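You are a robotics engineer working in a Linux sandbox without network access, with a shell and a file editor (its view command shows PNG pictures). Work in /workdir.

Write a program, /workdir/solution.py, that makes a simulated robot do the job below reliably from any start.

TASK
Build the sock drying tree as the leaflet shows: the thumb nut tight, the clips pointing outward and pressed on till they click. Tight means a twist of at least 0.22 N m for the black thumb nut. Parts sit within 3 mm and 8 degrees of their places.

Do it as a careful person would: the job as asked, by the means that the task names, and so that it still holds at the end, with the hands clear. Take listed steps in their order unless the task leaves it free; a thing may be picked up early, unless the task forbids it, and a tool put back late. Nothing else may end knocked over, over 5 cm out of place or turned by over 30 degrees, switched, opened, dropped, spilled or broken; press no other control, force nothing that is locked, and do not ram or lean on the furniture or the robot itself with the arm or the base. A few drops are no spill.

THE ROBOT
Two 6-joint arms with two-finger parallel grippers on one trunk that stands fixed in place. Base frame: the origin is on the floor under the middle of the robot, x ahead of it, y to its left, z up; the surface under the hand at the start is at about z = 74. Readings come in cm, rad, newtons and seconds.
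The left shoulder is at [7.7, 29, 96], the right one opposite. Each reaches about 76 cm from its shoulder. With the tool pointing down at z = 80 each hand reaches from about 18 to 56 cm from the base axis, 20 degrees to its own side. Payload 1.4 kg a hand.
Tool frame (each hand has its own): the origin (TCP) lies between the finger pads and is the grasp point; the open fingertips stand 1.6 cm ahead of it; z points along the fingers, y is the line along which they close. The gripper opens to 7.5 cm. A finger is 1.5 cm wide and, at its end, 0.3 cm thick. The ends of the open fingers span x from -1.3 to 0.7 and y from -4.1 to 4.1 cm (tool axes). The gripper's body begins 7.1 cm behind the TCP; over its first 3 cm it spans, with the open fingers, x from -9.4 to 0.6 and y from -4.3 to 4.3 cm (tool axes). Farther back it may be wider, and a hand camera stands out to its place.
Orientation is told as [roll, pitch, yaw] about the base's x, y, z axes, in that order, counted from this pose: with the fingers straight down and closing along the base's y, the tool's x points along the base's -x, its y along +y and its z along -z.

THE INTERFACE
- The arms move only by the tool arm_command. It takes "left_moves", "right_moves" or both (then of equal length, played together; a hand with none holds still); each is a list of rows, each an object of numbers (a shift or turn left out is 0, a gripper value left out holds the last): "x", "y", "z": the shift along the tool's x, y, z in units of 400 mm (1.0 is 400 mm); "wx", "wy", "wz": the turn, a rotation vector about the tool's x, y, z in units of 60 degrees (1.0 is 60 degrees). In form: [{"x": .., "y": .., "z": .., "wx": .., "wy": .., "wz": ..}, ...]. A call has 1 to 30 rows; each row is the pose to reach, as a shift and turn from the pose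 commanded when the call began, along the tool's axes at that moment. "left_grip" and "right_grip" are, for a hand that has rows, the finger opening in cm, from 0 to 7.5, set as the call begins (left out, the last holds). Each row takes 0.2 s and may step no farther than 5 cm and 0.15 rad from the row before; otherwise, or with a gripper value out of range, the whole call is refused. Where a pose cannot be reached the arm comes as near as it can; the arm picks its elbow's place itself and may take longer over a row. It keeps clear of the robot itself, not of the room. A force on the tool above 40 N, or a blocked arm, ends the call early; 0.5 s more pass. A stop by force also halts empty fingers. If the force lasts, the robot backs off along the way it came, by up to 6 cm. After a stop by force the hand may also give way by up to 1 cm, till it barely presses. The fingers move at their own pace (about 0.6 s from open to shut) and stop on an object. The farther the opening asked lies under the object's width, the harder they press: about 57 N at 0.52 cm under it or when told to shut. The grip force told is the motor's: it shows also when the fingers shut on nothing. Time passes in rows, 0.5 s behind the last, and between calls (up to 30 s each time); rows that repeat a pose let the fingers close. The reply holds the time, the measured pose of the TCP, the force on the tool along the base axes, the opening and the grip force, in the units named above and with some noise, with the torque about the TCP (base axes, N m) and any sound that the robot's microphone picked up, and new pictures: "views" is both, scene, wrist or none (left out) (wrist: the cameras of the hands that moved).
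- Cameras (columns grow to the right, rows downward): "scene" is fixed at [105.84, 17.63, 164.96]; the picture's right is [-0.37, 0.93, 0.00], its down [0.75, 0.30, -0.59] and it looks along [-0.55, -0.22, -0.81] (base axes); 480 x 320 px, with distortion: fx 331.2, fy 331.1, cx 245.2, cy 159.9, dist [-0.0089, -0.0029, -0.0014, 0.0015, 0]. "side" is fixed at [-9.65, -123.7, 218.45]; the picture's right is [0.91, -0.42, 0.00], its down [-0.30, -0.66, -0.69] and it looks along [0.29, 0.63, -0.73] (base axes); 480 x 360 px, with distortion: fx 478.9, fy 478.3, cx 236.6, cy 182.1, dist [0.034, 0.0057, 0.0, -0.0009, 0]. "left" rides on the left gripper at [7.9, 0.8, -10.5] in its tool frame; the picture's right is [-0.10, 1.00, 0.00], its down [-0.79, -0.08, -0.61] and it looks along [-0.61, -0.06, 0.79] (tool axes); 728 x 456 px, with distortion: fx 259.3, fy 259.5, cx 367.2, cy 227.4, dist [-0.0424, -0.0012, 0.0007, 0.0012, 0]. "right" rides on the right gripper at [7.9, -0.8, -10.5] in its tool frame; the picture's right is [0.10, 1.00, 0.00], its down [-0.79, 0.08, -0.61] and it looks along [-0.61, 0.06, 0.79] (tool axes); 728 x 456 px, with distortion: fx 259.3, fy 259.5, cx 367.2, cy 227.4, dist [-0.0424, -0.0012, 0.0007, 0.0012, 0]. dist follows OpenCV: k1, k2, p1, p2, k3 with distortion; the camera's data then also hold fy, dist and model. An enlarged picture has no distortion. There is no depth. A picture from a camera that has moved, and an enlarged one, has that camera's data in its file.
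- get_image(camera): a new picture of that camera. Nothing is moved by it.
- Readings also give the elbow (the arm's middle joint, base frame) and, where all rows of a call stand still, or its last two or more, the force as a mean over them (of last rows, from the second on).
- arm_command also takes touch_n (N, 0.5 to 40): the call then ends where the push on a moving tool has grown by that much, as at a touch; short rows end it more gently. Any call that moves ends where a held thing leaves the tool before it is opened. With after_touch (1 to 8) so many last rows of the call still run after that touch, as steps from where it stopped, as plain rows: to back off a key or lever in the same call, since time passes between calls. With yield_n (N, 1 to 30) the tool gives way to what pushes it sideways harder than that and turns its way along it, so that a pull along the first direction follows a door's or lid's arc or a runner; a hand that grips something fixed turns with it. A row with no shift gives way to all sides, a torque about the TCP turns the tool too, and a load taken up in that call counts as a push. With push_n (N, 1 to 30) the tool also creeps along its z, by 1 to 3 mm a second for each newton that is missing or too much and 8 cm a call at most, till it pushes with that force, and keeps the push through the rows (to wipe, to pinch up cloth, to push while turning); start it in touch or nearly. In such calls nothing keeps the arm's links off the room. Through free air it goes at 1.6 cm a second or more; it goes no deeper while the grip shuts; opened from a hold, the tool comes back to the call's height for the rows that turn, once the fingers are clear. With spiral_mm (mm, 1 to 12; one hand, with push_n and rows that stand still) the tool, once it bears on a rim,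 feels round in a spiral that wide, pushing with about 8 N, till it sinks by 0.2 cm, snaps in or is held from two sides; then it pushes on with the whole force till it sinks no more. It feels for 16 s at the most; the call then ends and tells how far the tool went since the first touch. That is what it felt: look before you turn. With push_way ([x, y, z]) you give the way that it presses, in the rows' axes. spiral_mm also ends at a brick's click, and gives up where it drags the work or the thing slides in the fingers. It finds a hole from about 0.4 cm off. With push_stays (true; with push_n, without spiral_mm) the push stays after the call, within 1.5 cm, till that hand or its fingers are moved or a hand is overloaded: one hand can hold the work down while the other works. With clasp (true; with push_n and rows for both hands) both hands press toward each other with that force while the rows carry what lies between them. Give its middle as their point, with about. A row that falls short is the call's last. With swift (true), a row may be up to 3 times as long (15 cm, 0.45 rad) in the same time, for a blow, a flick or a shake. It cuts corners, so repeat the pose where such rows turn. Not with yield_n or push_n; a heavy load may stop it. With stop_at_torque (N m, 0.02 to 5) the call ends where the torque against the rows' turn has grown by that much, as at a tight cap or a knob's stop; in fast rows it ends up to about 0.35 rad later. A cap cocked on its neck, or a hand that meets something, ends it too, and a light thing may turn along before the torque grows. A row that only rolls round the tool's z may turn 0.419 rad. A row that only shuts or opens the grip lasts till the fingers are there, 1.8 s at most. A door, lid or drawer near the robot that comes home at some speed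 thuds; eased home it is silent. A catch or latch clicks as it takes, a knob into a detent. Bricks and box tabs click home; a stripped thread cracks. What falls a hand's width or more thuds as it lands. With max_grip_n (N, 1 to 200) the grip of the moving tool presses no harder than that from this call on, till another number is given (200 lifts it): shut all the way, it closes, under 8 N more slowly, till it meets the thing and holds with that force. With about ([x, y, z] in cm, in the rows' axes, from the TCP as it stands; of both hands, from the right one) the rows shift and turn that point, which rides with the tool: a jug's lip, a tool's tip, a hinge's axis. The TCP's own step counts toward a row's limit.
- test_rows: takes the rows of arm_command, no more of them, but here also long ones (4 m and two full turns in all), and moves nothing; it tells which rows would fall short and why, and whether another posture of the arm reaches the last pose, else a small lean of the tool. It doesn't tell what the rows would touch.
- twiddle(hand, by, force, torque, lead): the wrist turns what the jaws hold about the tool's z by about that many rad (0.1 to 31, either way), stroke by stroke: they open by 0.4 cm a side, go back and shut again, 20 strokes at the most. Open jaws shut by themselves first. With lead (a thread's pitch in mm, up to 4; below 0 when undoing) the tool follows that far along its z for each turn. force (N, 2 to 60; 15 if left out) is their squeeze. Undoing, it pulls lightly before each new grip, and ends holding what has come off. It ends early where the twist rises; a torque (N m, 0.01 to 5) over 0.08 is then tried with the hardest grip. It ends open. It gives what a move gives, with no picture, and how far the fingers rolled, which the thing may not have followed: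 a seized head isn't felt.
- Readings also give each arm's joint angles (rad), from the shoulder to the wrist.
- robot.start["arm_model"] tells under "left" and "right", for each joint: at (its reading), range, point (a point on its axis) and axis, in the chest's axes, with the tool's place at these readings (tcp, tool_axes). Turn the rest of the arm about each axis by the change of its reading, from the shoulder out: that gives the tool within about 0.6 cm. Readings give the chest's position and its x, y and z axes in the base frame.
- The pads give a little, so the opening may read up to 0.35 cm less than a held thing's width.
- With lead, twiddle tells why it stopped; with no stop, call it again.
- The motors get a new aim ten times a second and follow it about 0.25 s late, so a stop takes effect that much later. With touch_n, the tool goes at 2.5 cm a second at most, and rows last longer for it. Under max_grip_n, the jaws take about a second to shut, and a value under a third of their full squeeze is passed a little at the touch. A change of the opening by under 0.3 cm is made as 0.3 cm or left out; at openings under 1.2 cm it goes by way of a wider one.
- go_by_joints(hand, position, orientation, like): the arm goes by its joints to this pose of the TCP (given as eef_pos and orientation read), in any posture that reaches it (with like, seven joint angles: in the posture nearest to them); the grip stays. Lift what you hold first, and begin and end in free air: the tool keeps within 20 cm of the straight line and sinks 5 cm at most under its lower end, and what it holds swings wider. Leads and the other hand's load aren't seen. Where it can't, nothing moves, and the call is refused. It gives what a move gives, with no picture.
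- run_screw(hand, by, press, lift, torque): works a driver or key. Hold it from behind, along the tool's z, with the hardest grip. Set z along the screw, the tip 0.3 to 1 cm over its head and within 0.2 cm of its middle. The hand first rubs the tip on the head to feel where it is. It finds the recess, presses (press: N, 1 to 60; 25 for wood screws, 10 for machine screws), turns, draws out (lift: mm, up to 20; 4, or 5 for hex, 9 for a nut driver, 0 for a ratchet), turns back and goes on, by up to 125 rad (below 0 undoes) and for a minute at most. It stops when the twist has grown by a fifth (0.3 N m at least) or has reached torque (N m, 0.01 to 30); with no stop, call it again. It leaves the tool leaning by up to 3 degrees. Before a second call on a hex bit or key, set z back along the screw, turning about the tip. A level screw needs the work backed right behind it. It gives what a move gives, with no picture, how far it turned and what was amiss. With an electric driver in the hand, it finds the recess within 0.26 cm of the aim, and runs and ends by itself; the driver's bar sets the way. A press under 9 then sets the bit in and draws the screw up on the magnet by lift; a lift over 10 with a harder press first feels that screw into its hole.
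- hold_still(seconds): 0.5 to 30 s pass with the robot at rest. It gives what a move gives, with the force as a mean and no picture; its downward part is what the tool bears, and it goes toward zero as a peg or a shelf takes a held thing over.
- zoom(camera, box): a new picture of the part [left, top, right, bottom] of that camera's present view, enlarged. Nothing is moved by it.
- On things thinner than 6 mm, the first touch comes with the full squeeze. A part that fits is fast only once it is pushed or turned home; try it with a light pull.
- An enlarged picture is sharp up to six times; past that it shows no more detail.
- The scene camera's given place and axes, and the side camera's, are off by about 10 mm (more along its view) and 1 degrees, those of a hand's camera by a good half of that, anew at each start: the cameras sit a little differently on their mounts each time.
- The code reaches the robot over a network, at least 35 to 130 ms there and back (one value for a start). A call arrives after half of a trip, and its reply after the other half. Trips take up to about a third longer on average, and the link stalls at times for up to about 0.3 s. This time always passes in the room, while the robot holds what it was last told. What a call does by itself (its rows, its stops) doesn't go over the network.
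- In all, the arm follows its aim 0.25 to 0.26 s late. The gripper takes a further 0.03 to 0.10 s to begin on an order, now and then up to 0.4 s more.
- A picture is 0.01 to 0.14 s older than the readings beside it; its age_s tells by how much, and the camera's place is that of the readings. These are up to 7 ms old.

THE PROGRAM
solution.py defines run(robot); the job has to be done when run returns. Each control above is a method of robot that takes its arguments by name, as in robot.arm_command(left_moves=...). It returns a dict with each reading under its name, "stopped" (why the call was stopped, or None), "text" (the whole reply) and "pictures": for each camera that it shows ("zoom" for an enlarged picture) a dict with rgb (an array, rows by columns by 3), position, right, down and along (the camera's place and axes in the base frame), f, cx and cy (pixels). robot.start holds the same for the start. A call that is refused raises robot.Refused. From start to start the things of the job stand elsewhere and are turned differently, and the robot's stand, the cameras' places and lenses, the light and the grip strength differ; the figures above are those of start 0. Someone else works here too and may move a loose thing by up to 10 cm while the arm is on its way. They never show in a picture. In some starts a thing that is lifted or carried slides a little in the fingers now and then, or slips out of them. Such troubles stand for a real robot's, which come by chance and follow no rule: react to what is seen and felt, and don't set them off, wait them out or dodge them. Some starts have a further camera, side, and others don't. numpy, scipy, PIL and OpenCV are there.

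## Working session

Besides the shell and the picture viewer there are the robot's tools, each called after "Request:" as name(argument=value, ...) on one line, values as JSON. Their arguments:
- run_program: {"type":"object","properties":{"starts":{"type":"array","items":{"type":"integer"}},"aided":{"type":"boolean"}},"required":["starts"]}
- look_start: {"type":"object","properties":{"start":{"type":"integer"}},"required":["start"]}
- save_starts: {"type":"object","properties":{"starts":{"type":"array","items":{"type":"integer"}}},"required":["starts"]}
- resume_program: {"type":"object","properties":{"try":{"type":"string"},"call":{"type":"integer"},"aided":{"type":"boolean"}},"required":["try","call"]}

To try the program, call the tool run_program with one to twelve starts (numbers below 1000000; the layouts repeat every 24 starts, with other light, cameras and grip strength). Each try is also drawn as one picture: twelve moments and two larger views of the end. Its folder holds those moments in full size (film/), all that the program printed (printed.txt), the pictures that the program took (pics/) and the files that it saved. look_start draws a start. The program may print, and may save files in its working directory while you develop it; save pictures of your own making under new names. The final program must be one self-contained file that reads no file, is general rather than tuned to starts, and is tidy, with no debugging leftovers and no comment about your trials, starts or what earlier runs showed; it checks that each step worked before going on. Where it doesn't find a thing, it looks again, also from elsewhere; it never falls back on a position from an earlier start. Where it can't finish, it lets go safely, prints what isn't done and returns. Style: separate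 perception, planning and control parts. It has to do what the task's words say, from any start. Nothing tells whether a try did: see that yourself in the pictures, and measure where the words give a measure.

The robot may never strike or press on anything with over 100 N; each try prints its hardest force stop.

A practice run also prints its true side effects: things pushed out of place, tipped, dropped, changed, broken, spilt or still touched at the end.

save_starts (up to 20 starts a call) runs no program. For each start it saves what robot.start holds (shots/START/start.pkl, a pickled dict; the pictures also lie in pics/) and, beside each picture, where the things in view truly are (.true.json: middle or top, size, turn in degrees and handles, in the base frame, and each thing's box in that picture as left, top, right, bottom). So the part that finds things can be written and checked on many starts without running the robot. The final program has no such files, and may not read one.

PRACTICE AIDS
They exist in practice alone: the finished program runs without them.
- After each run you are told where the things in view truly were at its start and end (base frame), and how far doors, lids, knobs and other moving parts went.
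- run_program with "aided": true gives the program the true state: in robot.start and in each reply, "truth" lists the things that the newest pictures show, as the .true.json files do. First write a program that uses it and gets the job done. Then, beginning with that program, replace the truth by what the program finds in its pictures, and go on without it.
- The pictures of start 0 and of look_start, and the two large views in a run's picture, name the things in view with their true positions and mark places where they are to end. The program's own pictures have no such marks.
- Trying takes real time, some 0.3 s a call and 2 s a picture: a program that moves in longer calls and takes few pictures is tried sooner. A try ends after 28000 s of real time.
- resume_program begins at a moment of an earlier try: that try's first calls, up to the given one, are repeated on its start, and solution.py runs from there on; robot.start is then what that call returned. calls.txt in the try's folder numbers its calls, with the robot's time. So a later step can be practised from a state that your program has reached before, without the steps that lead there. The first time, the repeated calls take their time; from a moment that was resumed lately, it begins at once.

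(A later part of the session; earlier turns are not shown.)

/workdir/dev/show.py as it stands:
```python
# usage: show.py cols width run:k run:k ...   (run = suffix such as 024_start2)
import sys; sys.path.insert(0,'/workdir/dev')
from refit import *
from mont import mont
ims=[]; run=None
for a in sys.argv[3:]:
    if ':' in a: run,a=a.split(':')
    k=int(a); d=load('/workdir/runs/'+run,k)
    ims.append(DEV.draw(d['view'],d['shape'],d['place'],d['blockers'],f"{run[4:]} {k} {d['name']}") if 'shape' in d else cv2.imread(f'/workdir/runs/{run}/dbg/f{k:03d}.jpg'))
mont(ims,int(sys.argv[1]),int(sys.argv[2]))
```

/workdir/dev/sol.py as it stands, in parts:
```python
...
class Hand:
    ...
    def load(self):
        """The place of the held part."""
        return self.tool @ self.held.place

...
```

```bash
cd /workdir && cat src/e_vision.py
```

```text
# ======================================================================================
# Perception: pictures, colours, and the fit of a shape's edges to a picture
# ======================================================================================

TABLE_TINT = np.array([0.6, 0.48, 0.375], np.float32)
COLOURS = {     # hue, saturation and brightness, once the table has been given its tint
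    "table": ((12, 38), (0.22, 0.58), (0.2, 9)),
    "yellow": ((36, 65), (0.55, 1), (0.15, 9)),
    "green": ((100, 190), (0.13, 1), (0.1, 9)),
    "blue": ((200, 260), (0.3, 1), (0.08, 9)),
    "orange": ((0, 28), (0.57, 1), (0.2, 9)),
    "white": ((0, 360), (0, 0.2), (0.42, 9)),
    "grey": ((0, 360), (0, 0.25), (0.08, 0.55)),
    "dark": ((0, 360), (0, 1), (0, 0.24)),
}


def camera_pose(picture):
    axes = np.c_[picture["right"], picture["down"], picture["along"]]
    return pose(picture["position"], Rotation.from_matrix(axes).as_rotvec())


class Lens:
    """A camera's place and the way that it maps points to pixels."""

    def __init__(self, picture, place):
        self.place, self.eye = place, place[:3, 3]
        self.size = np.array(picture["rgb"].shape[1::-1])
        self.focal = np.array([picture["f"], picture.get("fy", picture["f"])], float)
        self.centre = np.array([picture["cx"], picture["cy"]], float)
        self.bend = np.array(picture.get("dist", np.zeros(5)), float)

    def local(self, points):
        return (np.asarray(points) - self.eye) @ self.place[:3, :3]

    def pixels(self, points):
        local = self.local(points)
        flat = np.clip(local[..., :2] / np.maximum(local[..., 2:], 0.3), -1.9, 1.9)
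        x, y, r2 = flat[..., 0], flat[..., 1], (flat ** 2).sum(-1)
        k1, k2, p1, p2, _ = self.bend
        scale = 1 + k1 * np.minimum(r2, 3.2) + k2 * np.minimum(r2, 3.2) ** 2
        bent = [x * scale + 2 * p1 * x * y + p2 * (r2 + 2 * x * x), y * scale + p1 * (r2 + 2 * y * y) + 2 * p2 * x * y]
        return np.stack(bent, -1) * self.focal + self.centre

    def shows(self, pixels, border=4):
        return ((pixels > border) & (pixels < self.size - 1 - border)).all(-1)

    def on_level(self, pixels, z):
        """Where the rays through these pixels meet a level plane."""
        flat = cv2.undistortPoints(((pixels - self.centre) / self.focal).reshape(-1, 1, 2), np.eye(3), self.bend)[:, 0]
        rays = np.c_[flat, np.ones(len(flat))] @ self.place[:3, :3].T
        return self.eye + rays * ((z - self.eye[2]) / np.minimum(rays[:, 2:], -1e-3))

    def silhouette(self, shape, place):
        image = np.zeros(self.size[::-1], np.uint8)
        for corners in shape.corners:
            cv2.fillConvexPoly(image, cv2.convexHull(self.pixels(apply(place, corners)).round().astype(np.int32)), 1)
        return image

    def unhidden(self, points, blockers):
        """Which points are not behind one of the blockers, each a shape with its place."""
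        seen = np.ones(len(points), bool)
        rays = points - self.eye
        lengths = np.linalg.norm(rays, axis=1)
        for shape, place in blockers:
            middle, radius = apply(place, shape.bounds[0]) - self.eye, shape.bounds[1] + 0.2
            share = np.clip(rays @ middle / lengths ** 2, 0, 1)
            near = seen & (np.linalg.norm(share[:, None] * rays - middle, axis=1) < radius)
            if near.any():
                back = inverse(place)
                seen[near] = ~shape.hides(apply(back, self.eye), apply(back, points[near]), 0.05)
        return seen


class View(Lens):
    def __init__(self, picture, place, gain):
        super().__init__(picture, place)
        self.gain, self.raw = gain, picture["rgb"]  # dev
        self.rgb = picture["rgb"].astype(np.float32) / 255 * gain
        self.hsv = cv2.cvtColor(cv2.GaussianBlur(self.rgb, (0, 0), 0.8), cv2.COLOR_RGB2HSV)
        table = self.mask("table")
        if table.mean() > 0.05:
            exposure = np.clip(TABLE_TINT[0] / np.percentile(self.hsv[..., 2][table], 65), 0.5, 1.5)
            self.rgb *= exposure
            self.hsv[..., 2] *= exposure

    def mask(self, colour):
        low, high = np.array(COLOURS[colour], np.float32).T
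        found = cv2.inRange(self.hsv, low, high + 1e-3) > 0
        if colour == "dark":
            found |= self.mask("grey") & (self.hsv[..., 2] < 0.4)
        return found


def colour_gain(pictures):
    """Factors for red, green and blue that give the table, in the upper part of the pictures, its tint."""
    pixels = np.vstack([picture["rgb"][:190:4, 120:-120:4].reshape(-1, 3) for picture in pictures]).astype(np.float32) / 255
    hue, saturation, value = cv2.cvtColor(pixels[None], cv2.COLOR_RGB2HSV)[0].T
    brown = (hue > 5) & (hue < 42) & (saturation > 0.15) & (saturation < 0.62) & (value > 0.15)
    return TABLE_TINT / np.median(pixels[brown] if brown.any() else pixels, 0)


def looked_up(image, pixels):
    columns, rows = np.clip(pixels.round().astype(int), 0, np.array(image.shape[1::-1]) - 1).T
    return image[rows, columns]


@dataclass
class Edges:
    """The visible edge points of a shape at a place."""
    points: np.ndarray      # in the shape's frame
    pixels: np.ndarray
    normals: np.ndarray     # across the edge in the picture; on the outline they point outward
    outline: np.ndarray


def visible_edges(view, shape, place, blockers):
    eye = apply(inverse(place), view.eye)
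    points, tangents = shape.edges(eye)
    world = apply(place, points)
    pixels = view.pixels(world)
    along = view.pixels(apply(place, points + 0.01 * tangents)) - pixels
    lengths = np.linalg.norm(along, axis=1)
    keep = view.shows(pixels) & (lengths > 0.003 * view.focal[0] / np.maximum(view.local(world)[:, 2], 1))
    keep &= ~shape.hides(eye, points, -0.012)
    keep[keep] = view.unhidden(world[keep], blockers)
    points, pixels, normals = points[keep], pixels[keep], along[keep, ::-1] * (-1, 1) / lengths[keep, None]
    body = view.silhouette(shape, place).astype(int)
    side = looked_up(body, pixels - 4 * normals) - looked_up(body, pixels + 4 * normals)
    return Edges(points, pixels, normals * np.where(side < 0, -1, 1)[:, None], (side != 0) & (points[:, 2] < shape.coloured_up_to))


def edge_offsets(image, pixels, normals, reach):
    """Along each normal, the offset and strength of the best edge within reach. In a mask it must fall outward."""
    steps = np.arange(-reach - 3, reach + 3.1, 0.5)
    profiles = 0
    for aside in (-1.5, 0, 1.5):
        grid = (pixels + aside * normals[:, ::-1] * (1, -1))[:, None] + steps[:, None] * normals[:, None]
        profiles += cv2.remap(image, grid.astype(np.float32), None, cv2.INTER_LINEAR, borderMode=cv2.BORDER_REPLICATE) / 3
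    if image.ndim == 2:
        strength = -gaussian_filter1d(profiles, 3, axis=1, order=1) * 12
    else:
        strength = np.linalg.norm(gaussian_filter1d(profiles, 1.6, axis=1, order=1), axis=2) * 45
    peak = (strength >= np.roll(strength, 1, 1)) & (strength > np.roll(strength, -1, 1)) & (np.abs(steps) <= reach)
    score = peak * strength * np.exp(-0.85 * (steps / reach) ** 2)
    rows, best = np.arange(len(pixels)), score.argmax(1).clip(1, len(steps) - 2)
    before, at, after = (strength[rows, best + k] for k in (-1, 0, 1))
    offsets = steps[best] + 0.25 * (before - after) / np.minimum(before - 2 * at + after, -1e-6)
    found = (score[rows, best] > 0) & (at > 0.25)
    return np.where(found, offsets, 0), np.where(found, np.minimum(at, 1), 0)


@dataclass
class Fit:
    place: np.ndarray
    information: np.ndarray     # what the picture alone tells about a shift and turn from that place
    pull: np.ndarray            # and the way in which it pulls
    seen: float = 0.0           # length of the visible edges
    outline: float = 0.0        # share of the outline that lies on an edge of the picture
    detail: float = 0.0         # the same for all edges
    colour: float = 0.0         # share of the outline with the right colour inside

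    @property
    def good(self):
        return self.seen > 2.5 and self.outline > 0.55 and self.colour > (0.2 if self.detail > 0.85 else 0.6)

    @property
    def exact(self):
        return self.good and min(self.outline, self.detail) > 0.8

    @property
    def match(self):
        return (self.outline + self.detail) / 2

    @property
    def merit(self):
        return self.outline + self.detail + self.colour


class Fitter:
    """Finds the place of a shape in a view, from a guess with its covariance."""

    MODEL_ERROR, PIXEL_ERROR, INDEPENDENT_POINTS = 0.015, 0.4, 20
    COARSE = ((True, 24), (True, 12), (True, 6))        # stages: by the colour's mask or not, reach in pixels
    FINE = ((False, 4), (False, 3), (False, 2.5))

    def __init__(self, view, shape, blockers):
        self.view, self.shape, self.blockers = view, shape, blockers
        self.mask = cv2.morphologyEx(view.mask(shape.colour).astype(np.float32), cv2.MORPH_CLOSE, np.ones((5, 5)))

    def fit(self, guess, spread, starts=()):
        """The best fit, begun at the guess or else at each of the starts."""
        spread = spread + np.diag([1e-6] * 3 + [1e-9] * 3)
        fits = [self._refine(self._slide(start, spread), start, spread, self.COARSE + self.FINE) for start in (starts or [guess])]
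        fits.append(self._refine(guess, guess, spread, ((False, 8),) + self.FINE))
        return max(fits, key=lambda fit: fit.merit)

    def gap(self, a, b):
        """How far apart two places of the shape look."""
        first, second = (self.view.pixels(apply(place, self.shape.points)) for place in (a, b))
        return np.linalg.norm(first - second, axis=1)[self.view.shows(second)].mean() / self._scale(b)

    def _scale(self, place):
        """Pixels a cm."""
        return self.view.focal[0] / max(3.0, self.view.local(apply(place, self.shape.bounds[0]))[2])

    def _slide(self, place, spread):
        """Shifts the shape across the picture to where it best covers its colour."""
        view, scale = self.view, self._scale(place)
        across = view.place[:3, :2]
        doubt = 3 * scale * math.sqrt(np.linalg.eigvalsh(across.T @ spread[:3, :3] @ across).max())
        if doubt < 10:
            return place
        window = int(min(doubt, 240) / 3)
        body, field = view.silhouette(self.shape, place)[::3, ::3], (2 * self.mask - 1)[::3, ::3]
        for shape, at in self.blockers:
            if shape.colour in ("dark", self.shape.colour):
                field = field * (1 - view.silhouette(shape, at)[::3, ::3])
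        template = 2.0 * body.astype(np.float32) - cv2.dilate(body, np.ones((9, 9)))
        scores = cv2.matchTemplate(np.pad(field, window), template, cv2.TM_CCORR)
        offsets = np.stack(np.meshgrid(*[np.arange(-window, window + 1)] * 2), -1)
        scores = scores - 0.05 * body.sum() * (offsets ** 2).sum(-1) / window ** 2
        return shifted(place, across @ offsets.reshape(-1, 2)[scores.argmax()] * 3 / scale)

    def _refine(self, place, guess, spread, stages):
        prior = np.linalg.inv(spread)
        fit = Fit(place, np.zeros((6, 6)), np.zeros(6))
        for coarse, reach in stages:
            edges = visible_edges(self.view, self.shape, fit.place, self.blockers)
            use = edges.outline if coarse else np.ones(len(edges.points), bool)
            if use.sum() < 8:
                continue
            offsets, weights = edge_offsets(self.mask if coarse else self.view.rgb, edges.pixels[use], edges.normals[use], reach)
            found = edges.pixels[use] + offsets[:, None] * edges.normals[use]
            for _ in range(3):
                fit = self._step(fit.place, edges.points[use], found, edges.normals[use], weights, reach, guess, prior)
        return self._rate(fit)

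    def _step(self, place, points, found, normals, weights, reach, guess, prior):
        view, scale = self.view, self._scale(place)
        world = apply(place, points)
        local = view.local(world)
        misses = ((found - view.pixels(world)) * normals).sum(1)
        slopes = np.c_[normals, -(normals * local[:, :2]).sum(1) / local[:, 2]] * view.focal[0] / local[:, 2:]
        slopes = slopes @ view.place[:3, :3].T
        rows = np.c_[slopes, np.cross(world - place[:3, 3], slopes)]
        weights = weights / (1 + (misses / max(0.7, reach / 4)) ** 2)
        weights *= min(1, self.INDEPENDENT_POINTS / (weights.sum() + 1e-9))
        weights /= self.PIXEL_ERROR ** 2 + (self.MODEL_ERROR * scale) ** 2
        information, pull = rows.T @ (weights[:, None] * rows), rows.T @ (weights * misses)
        step = np.linalg.solve(information + prior, pull - prior @ between(guess, place))
        return Fit(nudged(place, step), information, pull - information @ step)

    def _rate(self, fit):
        edges = visible_edges(self.view, self.shape, fit.place, self.blockers)
        if edges.outline.sum() >= 8:
            tolerance = max(1.3, self.shape.roughness * self._scale(fit.place))
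            offsets, weights = edge_offsets(self.view.rgb, edges.pixels, edges.normals, tolerance + 1)
            on_edge = (weights > 0) & (np.abs(offsets) < tolerance)
            fit.seen = len(on_edge) * self.shape.spacing
            fit.outline, fit.detail = on_edge[edges.outline].mean(), on_edge.mean()
            fit.colour = looked_up(self.mask, edges.pixels - 5 * edges.normals)[edges.outline].mean()
        return fit


@dataclass
class Patch:
    """A patch of a part's colour, measured as if it lay at a given level."""
    kind: Kind
    pixel: np.ndarray
    length: float           # as shares of the part's length
    width: float
    yaw: float
    whole: bool
    on_table: bool

    def has_size(self, least):
        return least < self.length < 1.35 + 2.5 / self.kind.length and (self.kind.slender or self.width > 0.9 * least)


def patches(view, kind, ignored, level=TABLE):
    table, found = view.mask("table"), []
    barred = cv2.dilate(ignored, np.ones((11, 11))) > 0
    barred[:2] = barred[-2:] = barred[:, :2] = barred[:, -2:] = True
    mask = cv2.morphologyEx((view.mask(kind.shape.colour) & (ignored == 0)).astype(np.uint8), cv2.MORPH_CLOSE, np.ones((3, 3)))
    if kind in (STAND, DRIP, NUT):
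        mask = cv2.morphologyEx(mask, cv2.MORPH_OPEN, np.ones((5, 5)))
    count, labels, stats, _ = cv2.connectedComponentsWithStats(mask)
    for label in np.nonzero(stats[1:, 4] >= 20)[0] + 1:
        patch = labels == label
        around = (cv2.dilate(patch.astype(np.uint8), np.ones((11, 11))) > 0) & ~cv2.dilate(mask, np.ones((5, 5))).astype(bool)
        on_table = (table | barred)[around].sum() > 0.5 * around.sum() and table[around].sum() > 0.25 * around.sum()
        spots = view.on_level(np.argwhere(patch)[:, ::-1].astype(float), level + kind.middle[2])
        centre, (a, b), angle = cv2.minAreaRect(spots[:, :2].astype(np.float32))
        found.append(Patch(kind, view.pixels((*centre, level + kind.middle[2])), max(a, b) / kind.length, min(a, b) / kind.length,
                           (angle + 90 * (b > a)) * DEG * kind.slender, not barred[patch].any(), on_table))
    return found


def hex_scores(view, stand, yaws, blockers):
    """How well the corners of the stand's hexagon, at each of the yaws, lie on edges of the picture."""
    axis = apply(stand, np.linspace(POST_TOP + 0.5, HEX_TOP - 0.4, 30)[:, None] * UP)
    axis = axis[view.shows(view.pixels(axis)) & view.unhidden(axis, blockers)]
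    if len(axis) < 12:
        return np.zeros(len(yaws))
    towards = math.atan2(*(view.eye - axis[0])[1::-1])
    away, aside = apart(view.eye, axis[0]), np.arange(-0.9, 0.9, 0.005)
    grid = view.pixels(axis[:, None] + aside[:, None] * heading(towards + math.pi / 2)).astype(np.float32)
    profile = cv2.remap(view.rgb, grid, None, cv2.INTER_LINEAR, borderMode=cv2.BORDER_REPLICATE)
    strength = np.linalg.norm(np.median(gaussian_filter1d(profile, 3, axis=1, order=1), axis=0), axis=1) ** 0.5
    strength = strength / strength.mean() - 1
    shifts, scores, radius = np.arange(-0.1, 0.1, 0.005), [], 1 / math.sqrt(3)
    for yaw in yaws:
        corners = wrap(yaw + np.arange(30, 360, 60) * DEG - towards)
        corners = corners[np.abs(corners) < 120 * DEG - math.asin(0.5 / away)]
        across = radius * np.sin(corners) * away / (away - radius * np.cos(corners))
        scores.append(np.interp(shifts[:, None] + across, aside, strength).sum(1).max())
    return np.array(scores)


def wire_is_under(view, place, blockers):
    """Whether a clip lies the other way up than its place says. Only its spring, over the top and the upper sides, tells."""
    spots = [((WIRE_AT, y, CLIP_TOP), UP) for y in (-0.45, -0.3, 0.3, 0.45)]
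    spots += [((WIRE_AT, 0.67 * sign, z), (0, sign, 0)) for sign in (1, -1) for z in (0.98, 1.05)]
    votes = []
    for (spot, normal), (frame, under) in itertools.product(spots, ((place, False), (place @ CLIP_ON_ITS_BACK, True))):
        points = apply(frame, spot + np.linspace(-0.35, 0.35, 29)[:, None] * (1, 0, 0))
        pixels, sight = view.pixels(points), view.eye - points[0]
        plain = (frame[:3, :3] @ normal) @ sight > 0.45 * norm(sight) and norm(pixels[0] - pixels[-1]) > 20
        if plain and view.shows(pixels).all() and view.unhidden(points, blockers).all():
            saturation = looked_up(view.hsv[..., 1], pixels)
            votes.append((saturation.min() < 0.75 * np.median(saturation)) == under)
    return len(votes) >= 4 and np.mean(votes) > 0.8


class TableMap:
    """Where the table's top ends, and where the leaflet stands on it, from views of it."""

    CELL, ORIGIN, SIZE = 0.5, np.array([10.0, -80.0]), (180, 320)

    def __init__(self, views):
        cells = np.stack(np.meshgrid(*map(np.arange, self.SIZE), indexing="ij"), -1)
        points = np.concatenate([self.ORIGIN + cells * self.CELL, np.full((*self.SIZE, 1), TABLE)], -1).reshape(-1, 3)
        layers = []
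        for view, hand_mask in views:
            pixels = view.pixels(points)
            unseen = ~view.shows(pixels) | (looked_up(hand_mask, pixels) > 0)
            layers.append(np.ma.array(looked_up(view.hsv[..., 1:], pixels), mask=np.c_[unseen, unseen]))
        saturation, brightness = np.ma.median(np.ma.array(layers), 0).filled(0).T.reshape(2, *self.SIZE)
        _, self.edges = max((self._find_edges(saturation, yaw * DEG) for yaw in range(-12, 13)), key=lambda each: each[0])
        _, self.leaflet = max((self._find_leaflet(brightness - saturation, yaw * DEG) for yaw in range(-40, 41)), key=lambda each: each[0])

    def _turned(self, image, yaw, ahead, aside):
        """The map on a grid with this heading."""
        points = ahead[:, None, None] * heading(yaw)[:2] + aside[:, None] * heading(yaw + math.pi / 2)[:2]
        return looked_up(image.T, (points.reshape(-1, 2) - self.ORIGIN) / self.CELL).reshape(points.shape[:2])

    def _find_edges(self, saturation, yaw):
        """How well the wood's colour falls off along lines of this heading; and the near, right and left edge."""
        ahead, aside, axes = np.arange(10, 62, self.CELL), np.arange(-74, 74, self.CELL), upright((0, 0, 0), yaw)[:2, :2].T
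        image = self._turned(saturation, yaw, ahead, aside)
        rise = np.median(gaussian_filter1d(image, 2, axis=0, order=1)[:, np.abs(aside + 10) < 45], 1)[ahead < 36]
        rise_left = np.median(gaussian_filter1d(image, 2, axis=1, order=1)[ahead > 32], 0)
        near = ahead[np.nonzero(rise >= 0.7 * rise.max())[0].max(initial=0)]
        right = aside[(aside < -40) & (rise_left > 0.006)].max(initial=aside[0])
        left = aside[(aside > 30) & (rise_left < -0.006)].min(initial=aside[-1])
        return rise.max(), np.array([(*axes[0], -near), (*axes[1], -right), (*-axes[1], left)])

    def _find_leaflet(self, whiteness, yaw):
        """The best step from wood to paper with this heading and the leaflet's width: its strength and its middle."""
        ahead, aside = np.arange(35, 90, self.CELL), np.arange(-80, 80, self.CELL)
        rise = gaussian_filter1d(self._turned(whiteness, yaw, ahead, aside), 2, axis=0, order=1)
        rise = uniform_filter1d(rise, round(LEAFLET_WIDTH / self.CELL), axis=1)
        row, column = np.unravel_index(rise.argmax(), rise.shape)
        return rise.max(), upright(TABLE * UP, yaw) @ pose((ahead[row], aside[column], 0))

    def from_edge(self, points):
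        """How far these points lie within the table's top."""
        return (points[..., :2] @ self.edges[:, :2].T + self.edges[:, 2]).min(-1)
```

```bash
cd /workdir && python3 - <<'E'
import pickle,glob,numpy as np
np.set_printoptions(precision=1,suppress=True)
fs=sorted(glob.glob('runs/031_start3/dbg/ck*.pkl')); print([f[-8:-4] for f in fs])
st=pickle.load(open('runs/031_start3/dbg/ck0150.pkl','rb')) if 'runs/031_start3/dbg/ck0150.pkl' in fs else None
for t in st['things']: print(t['kind'],t['place'][:3,3],np.degrees(np.arctan2(t['place'][1,0],t['place'][0,0])).round(),t['sightings'])
print(st['table'],st['site'][:3,3])
E
python3 dev/show.py 3 520 031_start3:92 93 95 98 99 100 101 104; grep -n "^ *16[2-4] " runs/031_start3/dbg/log.txt | head; cat src/d_robot.py
```

```text
['0223', '0267', '0270', '0271', '0276', '0277', '0331', '0332', '0388', '0398', '0435', '0440', '0475', '0479', '0485', '0486', '0520', '0525', '0556', '0560']
196: 162 move r [ 24.07 -42.35 100.04] miss [ 0.8 -3.4  4.8 -1.2  4.8  0.3] F [ 1.8 -0.3  0.6] T [-0.01 -0.03  0.  ] w 7.5
197: 163 move l [20.65  7.36 79.46] miss [ 3.2 -3.7  6.   0.2  5.6 -1.6] F [-0.4 -0.2  0.4] T [0.03 0.01 0.  ] w 3.4
198: 164 glance 99 []
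# ======================================================================================
# The robot's build: kinematics, and the hand's shape for seeing and for keeping clear
# ======================================================================================

SIDES = {"left": 1, "right": -1}
SHOULDER = np.array([6.0, 30.0, 96.0])
SHOULDER_OFFSET, UPPER_ARM, FOREARM, WRIST, ELBOW_BEND = 2.0, 26.4, 25.22, 7.39, 0.2402
TOOL_OFFSET = np.array([4.4, 0.0, 16.63])
JOINT_LOW = np.array([-2.58, -1.536, 0.42, -1.536, -1.536, -2.059])
JOINT_HIGH = np.array([2.58, 2.059, 3.054, 1.536, 1.536, 2.059])
JOINT_AXES = ((2, 1), (1, 1), (1, 1), (1, 1), (0, -1), (2, 1))      # axis of the link's frame, sense
STIFFNESS = np.array([80.0, 75.0, 80.0, 14.0, 10.0, 10.0])          # N m a rad
FRICTION_LAG = np.array([3, 8, 6.5, 3.5, 4.5, 5.5]) * 1e-3          # how far a moving joint trails its aim
LINK_WEIGHTS = ((1, (0, 0, 13), 15.0), (2, (0, 0, 12.6), 10.0), (4, (0, 0, 0), 8.5), (6, (-4.4, 0, -9), 7.0))
BODY = [block(pose(), 0, 160, 7), block(pose((5.3, 0, 0)), 83, 89, 0, 12, 46),     # trunk, beam, shoulders
        *(block(pose((6, 30 * side, 0)), 89, 100, 7.5) for side in SIDES.values())]

OPEN, FINGER_FRONT, FINGER_TIP, PAD = 7.5, 0.62, 1.62, 1.1
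FINGER_SECTIONS = ((FINGER_TIP, -0.55, 0.3), (0.38, -1.67, 0.505), (-1.06, -2.55, 0.754), (-4.96, -5.75, 2.38),
                   (-7.1, -9.4, 2.8))                               # z, x of the back, thickness


def shoulder(side):
    return SHOULDER * (1, side, 1)


def within_reach(point):
    return min(apart(point, shoulder(side)) for side in SIDES.values()) < 80


def link_frames(q, side):
    """Frames of the six joints and of the tool, for one posture or an array of them."""
    q = np.asarray(q, float) + (0, 0, -ELBOW_BEND, ELBOW_BEND, 0, 0)
    origins = (shoulder(side), (SHOULDER_OFFSET, 0, 0), UPPER_ARM * UP, FOREARM * UP, WRIST * UP, (0, 0, 0))
    frames, frame = [], np.eye(4)
    for k, (axis, sense) in enumerate(JOINT_AXES):
        step = np.broadcast_to(pose(origins[k]), q.shape[:-1] + (4, 4)).copy()
        i, j, angle = (axis + 1) % 3, (axis + 2) % 3, sense * q[..., k]
        step[..., i, i] = step[..., j, j] = np.cos(angle)
        step[..., j, i], step[..., i, j] = np.sin(angle), -np.sin(angle)
        frame = frame @ step
        frames.append(frame)
    return frames + [frame @ pose(TOOL_OFFSET)]


def forward(q, side):
    return link_frames(q, side)[-1]


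def posture(tool, side):
    """Joint angles for one tool pose or an array of them; NaN where the arm is too short."""
    x, z = tool[..., :3, 0], tool[..., :3, 2]
    wrist = tool[..., :3, 3] - tool[..., :3, :3] @ TOOL_OFFSET - shoulder(side)
    swing = np.arctan2(wrist[..., 1], wrist[..., 0])
    out = np.stack([np.cos(swing), np.sin(swing), 0 * swing], -1)
    pitch = np.arctan2((z * out).sum(-1), z[..., 2]) % (2 * math.pi)
    ahead = (wrist * out).sum(-1) - SHOULDER_OFFSET - WRIST * np.sin(pitch)
    above = wrist[..., 2] - WRIST * np.cos(pitch)
    cosine = (ahead ** 2 + above ** 2 - UPPER_ARM ** 2 - FOREARM ** 2) / (2 * UPPER_ARM * FOREARM)
    bend = np.arccos(np.where(np.abs(cosine) < 1, cosine, np.nan))
    lean = np.arctan2(ahead, above) - np.arctan2(FOREARM * np.sin(bend), UPPER_ARM + FOREARM * np.cos(bend))
    sideways = np.arcsin(np.clip((z * np.cross(UP, out)).sum(-1), -1, 1))
    x_unrolled = out * np.cos(pitch)[..., None] - UP * np.sin(pitch)[..., None]
    roll = np.arctan2((x * np.cross(z, x_unrolled)).sum(-1), (x * x_unrolled).sum(-1))
    return np.stack([swing, lean, bend + ELBOW_BEND, pitch - lean - bend - ELBOW_BEND, sideways, roll], -1)


def jacobian(q, side, point):
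    """How a point that rides with the tool shifts and turns with each joint."""
    frames = link_frames(q, side)
    axes = np.array([sense * frame[:3, axis] for frame, (axis, sense) in zip(frames, JOINT_AXES)])
    levers = point - np.array([frame[:3, 3] for frame in frames[:6]])
    return np.vstack([np.cross(axes, levers).T, axes.T])


def weight_torques(q, side):
    frames, torques = link_frames(q, side), np.zeros(6)
    for link, centre, weight in LINK_WEIGHTS:
        torques -= weight / 100 * jacobian(q, side, apply(frames[link], centre))[2] * (np.arange(6) <= link)
    return torques


@lru_cache(maxsize=32)
def hand_shape(opening):
    shape = Shape("dark", 0.12)
    for sign in (1, -1):
        slices = [[(x, sign * (opening / 2 + y), z) for x in (FINGER_FRONT, back) for y in (thickness, 0)]
                  for z, back, thickness in FINGER_SECTIONS]
        for low, high in zip(slices, slices[1:]):
            shape.hull(low + high)
        shape.path([corners[0] for corners in slices[:4]])
        shape.path([corners[3] for corners in slices[:3]])
        shape.line(*[(FINGER_FRONT, sign * (opening / 2 + y), FINGER_TIP) for y in (0.02, 0.22)])
    shape.prism([(x, y) for x in (-9.4, 0.7) for y in (-6.5, 6.5)], -18, -5.7)
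    return shape


@lru_cache(maxsize=32)
def hand_balls(opening, side):
    """Centres and radii of balls that cover the hand and its camera, in the tool frame."""
    balls = []
    z, back, thickness = np.array(FINGER_SECTIONS[::-1]).T
    for level in (FINGER_TIP, 0.7, -0.5, -1.8, -3.1, -4.4, -5.7):
        rear, outer = np.interp(level, z, back), np.interp(level, z, thickness)
        for x in np.linspace(rear, FINGER_FRONT, 2 + int(-rear / 1.5)):
            balls += [(x, sign * (opening / 2 + outer), level, 0.0) for sign in (1, -1)]
    wide = max(3.2, opening / 2 + 1.3)
    balls += [(x, y, -8.4, 1.8) for x in (-0.6, -3.1, -5.6, -8.1) for y in np.linspace(-wide, wide, 4)]
    balls += [(-4.4, 0, -11.5, 3.8), (-4.4, 0, -16.6, 5.0), (-4.4, 0, -21, 9.5)]
    balls += [(x, 0.5 * side, -12.2, 1.5) for x in (0.5, 2.8, 5.1)] + [(8.5, 0.8 * side, -11.3, 2.2)]
    return np.array(balls)

Traceback (most recent call last):
  File "<stdin>", line 5, in <module>
TypeError: 'NoneType' object is not subscriptable
```

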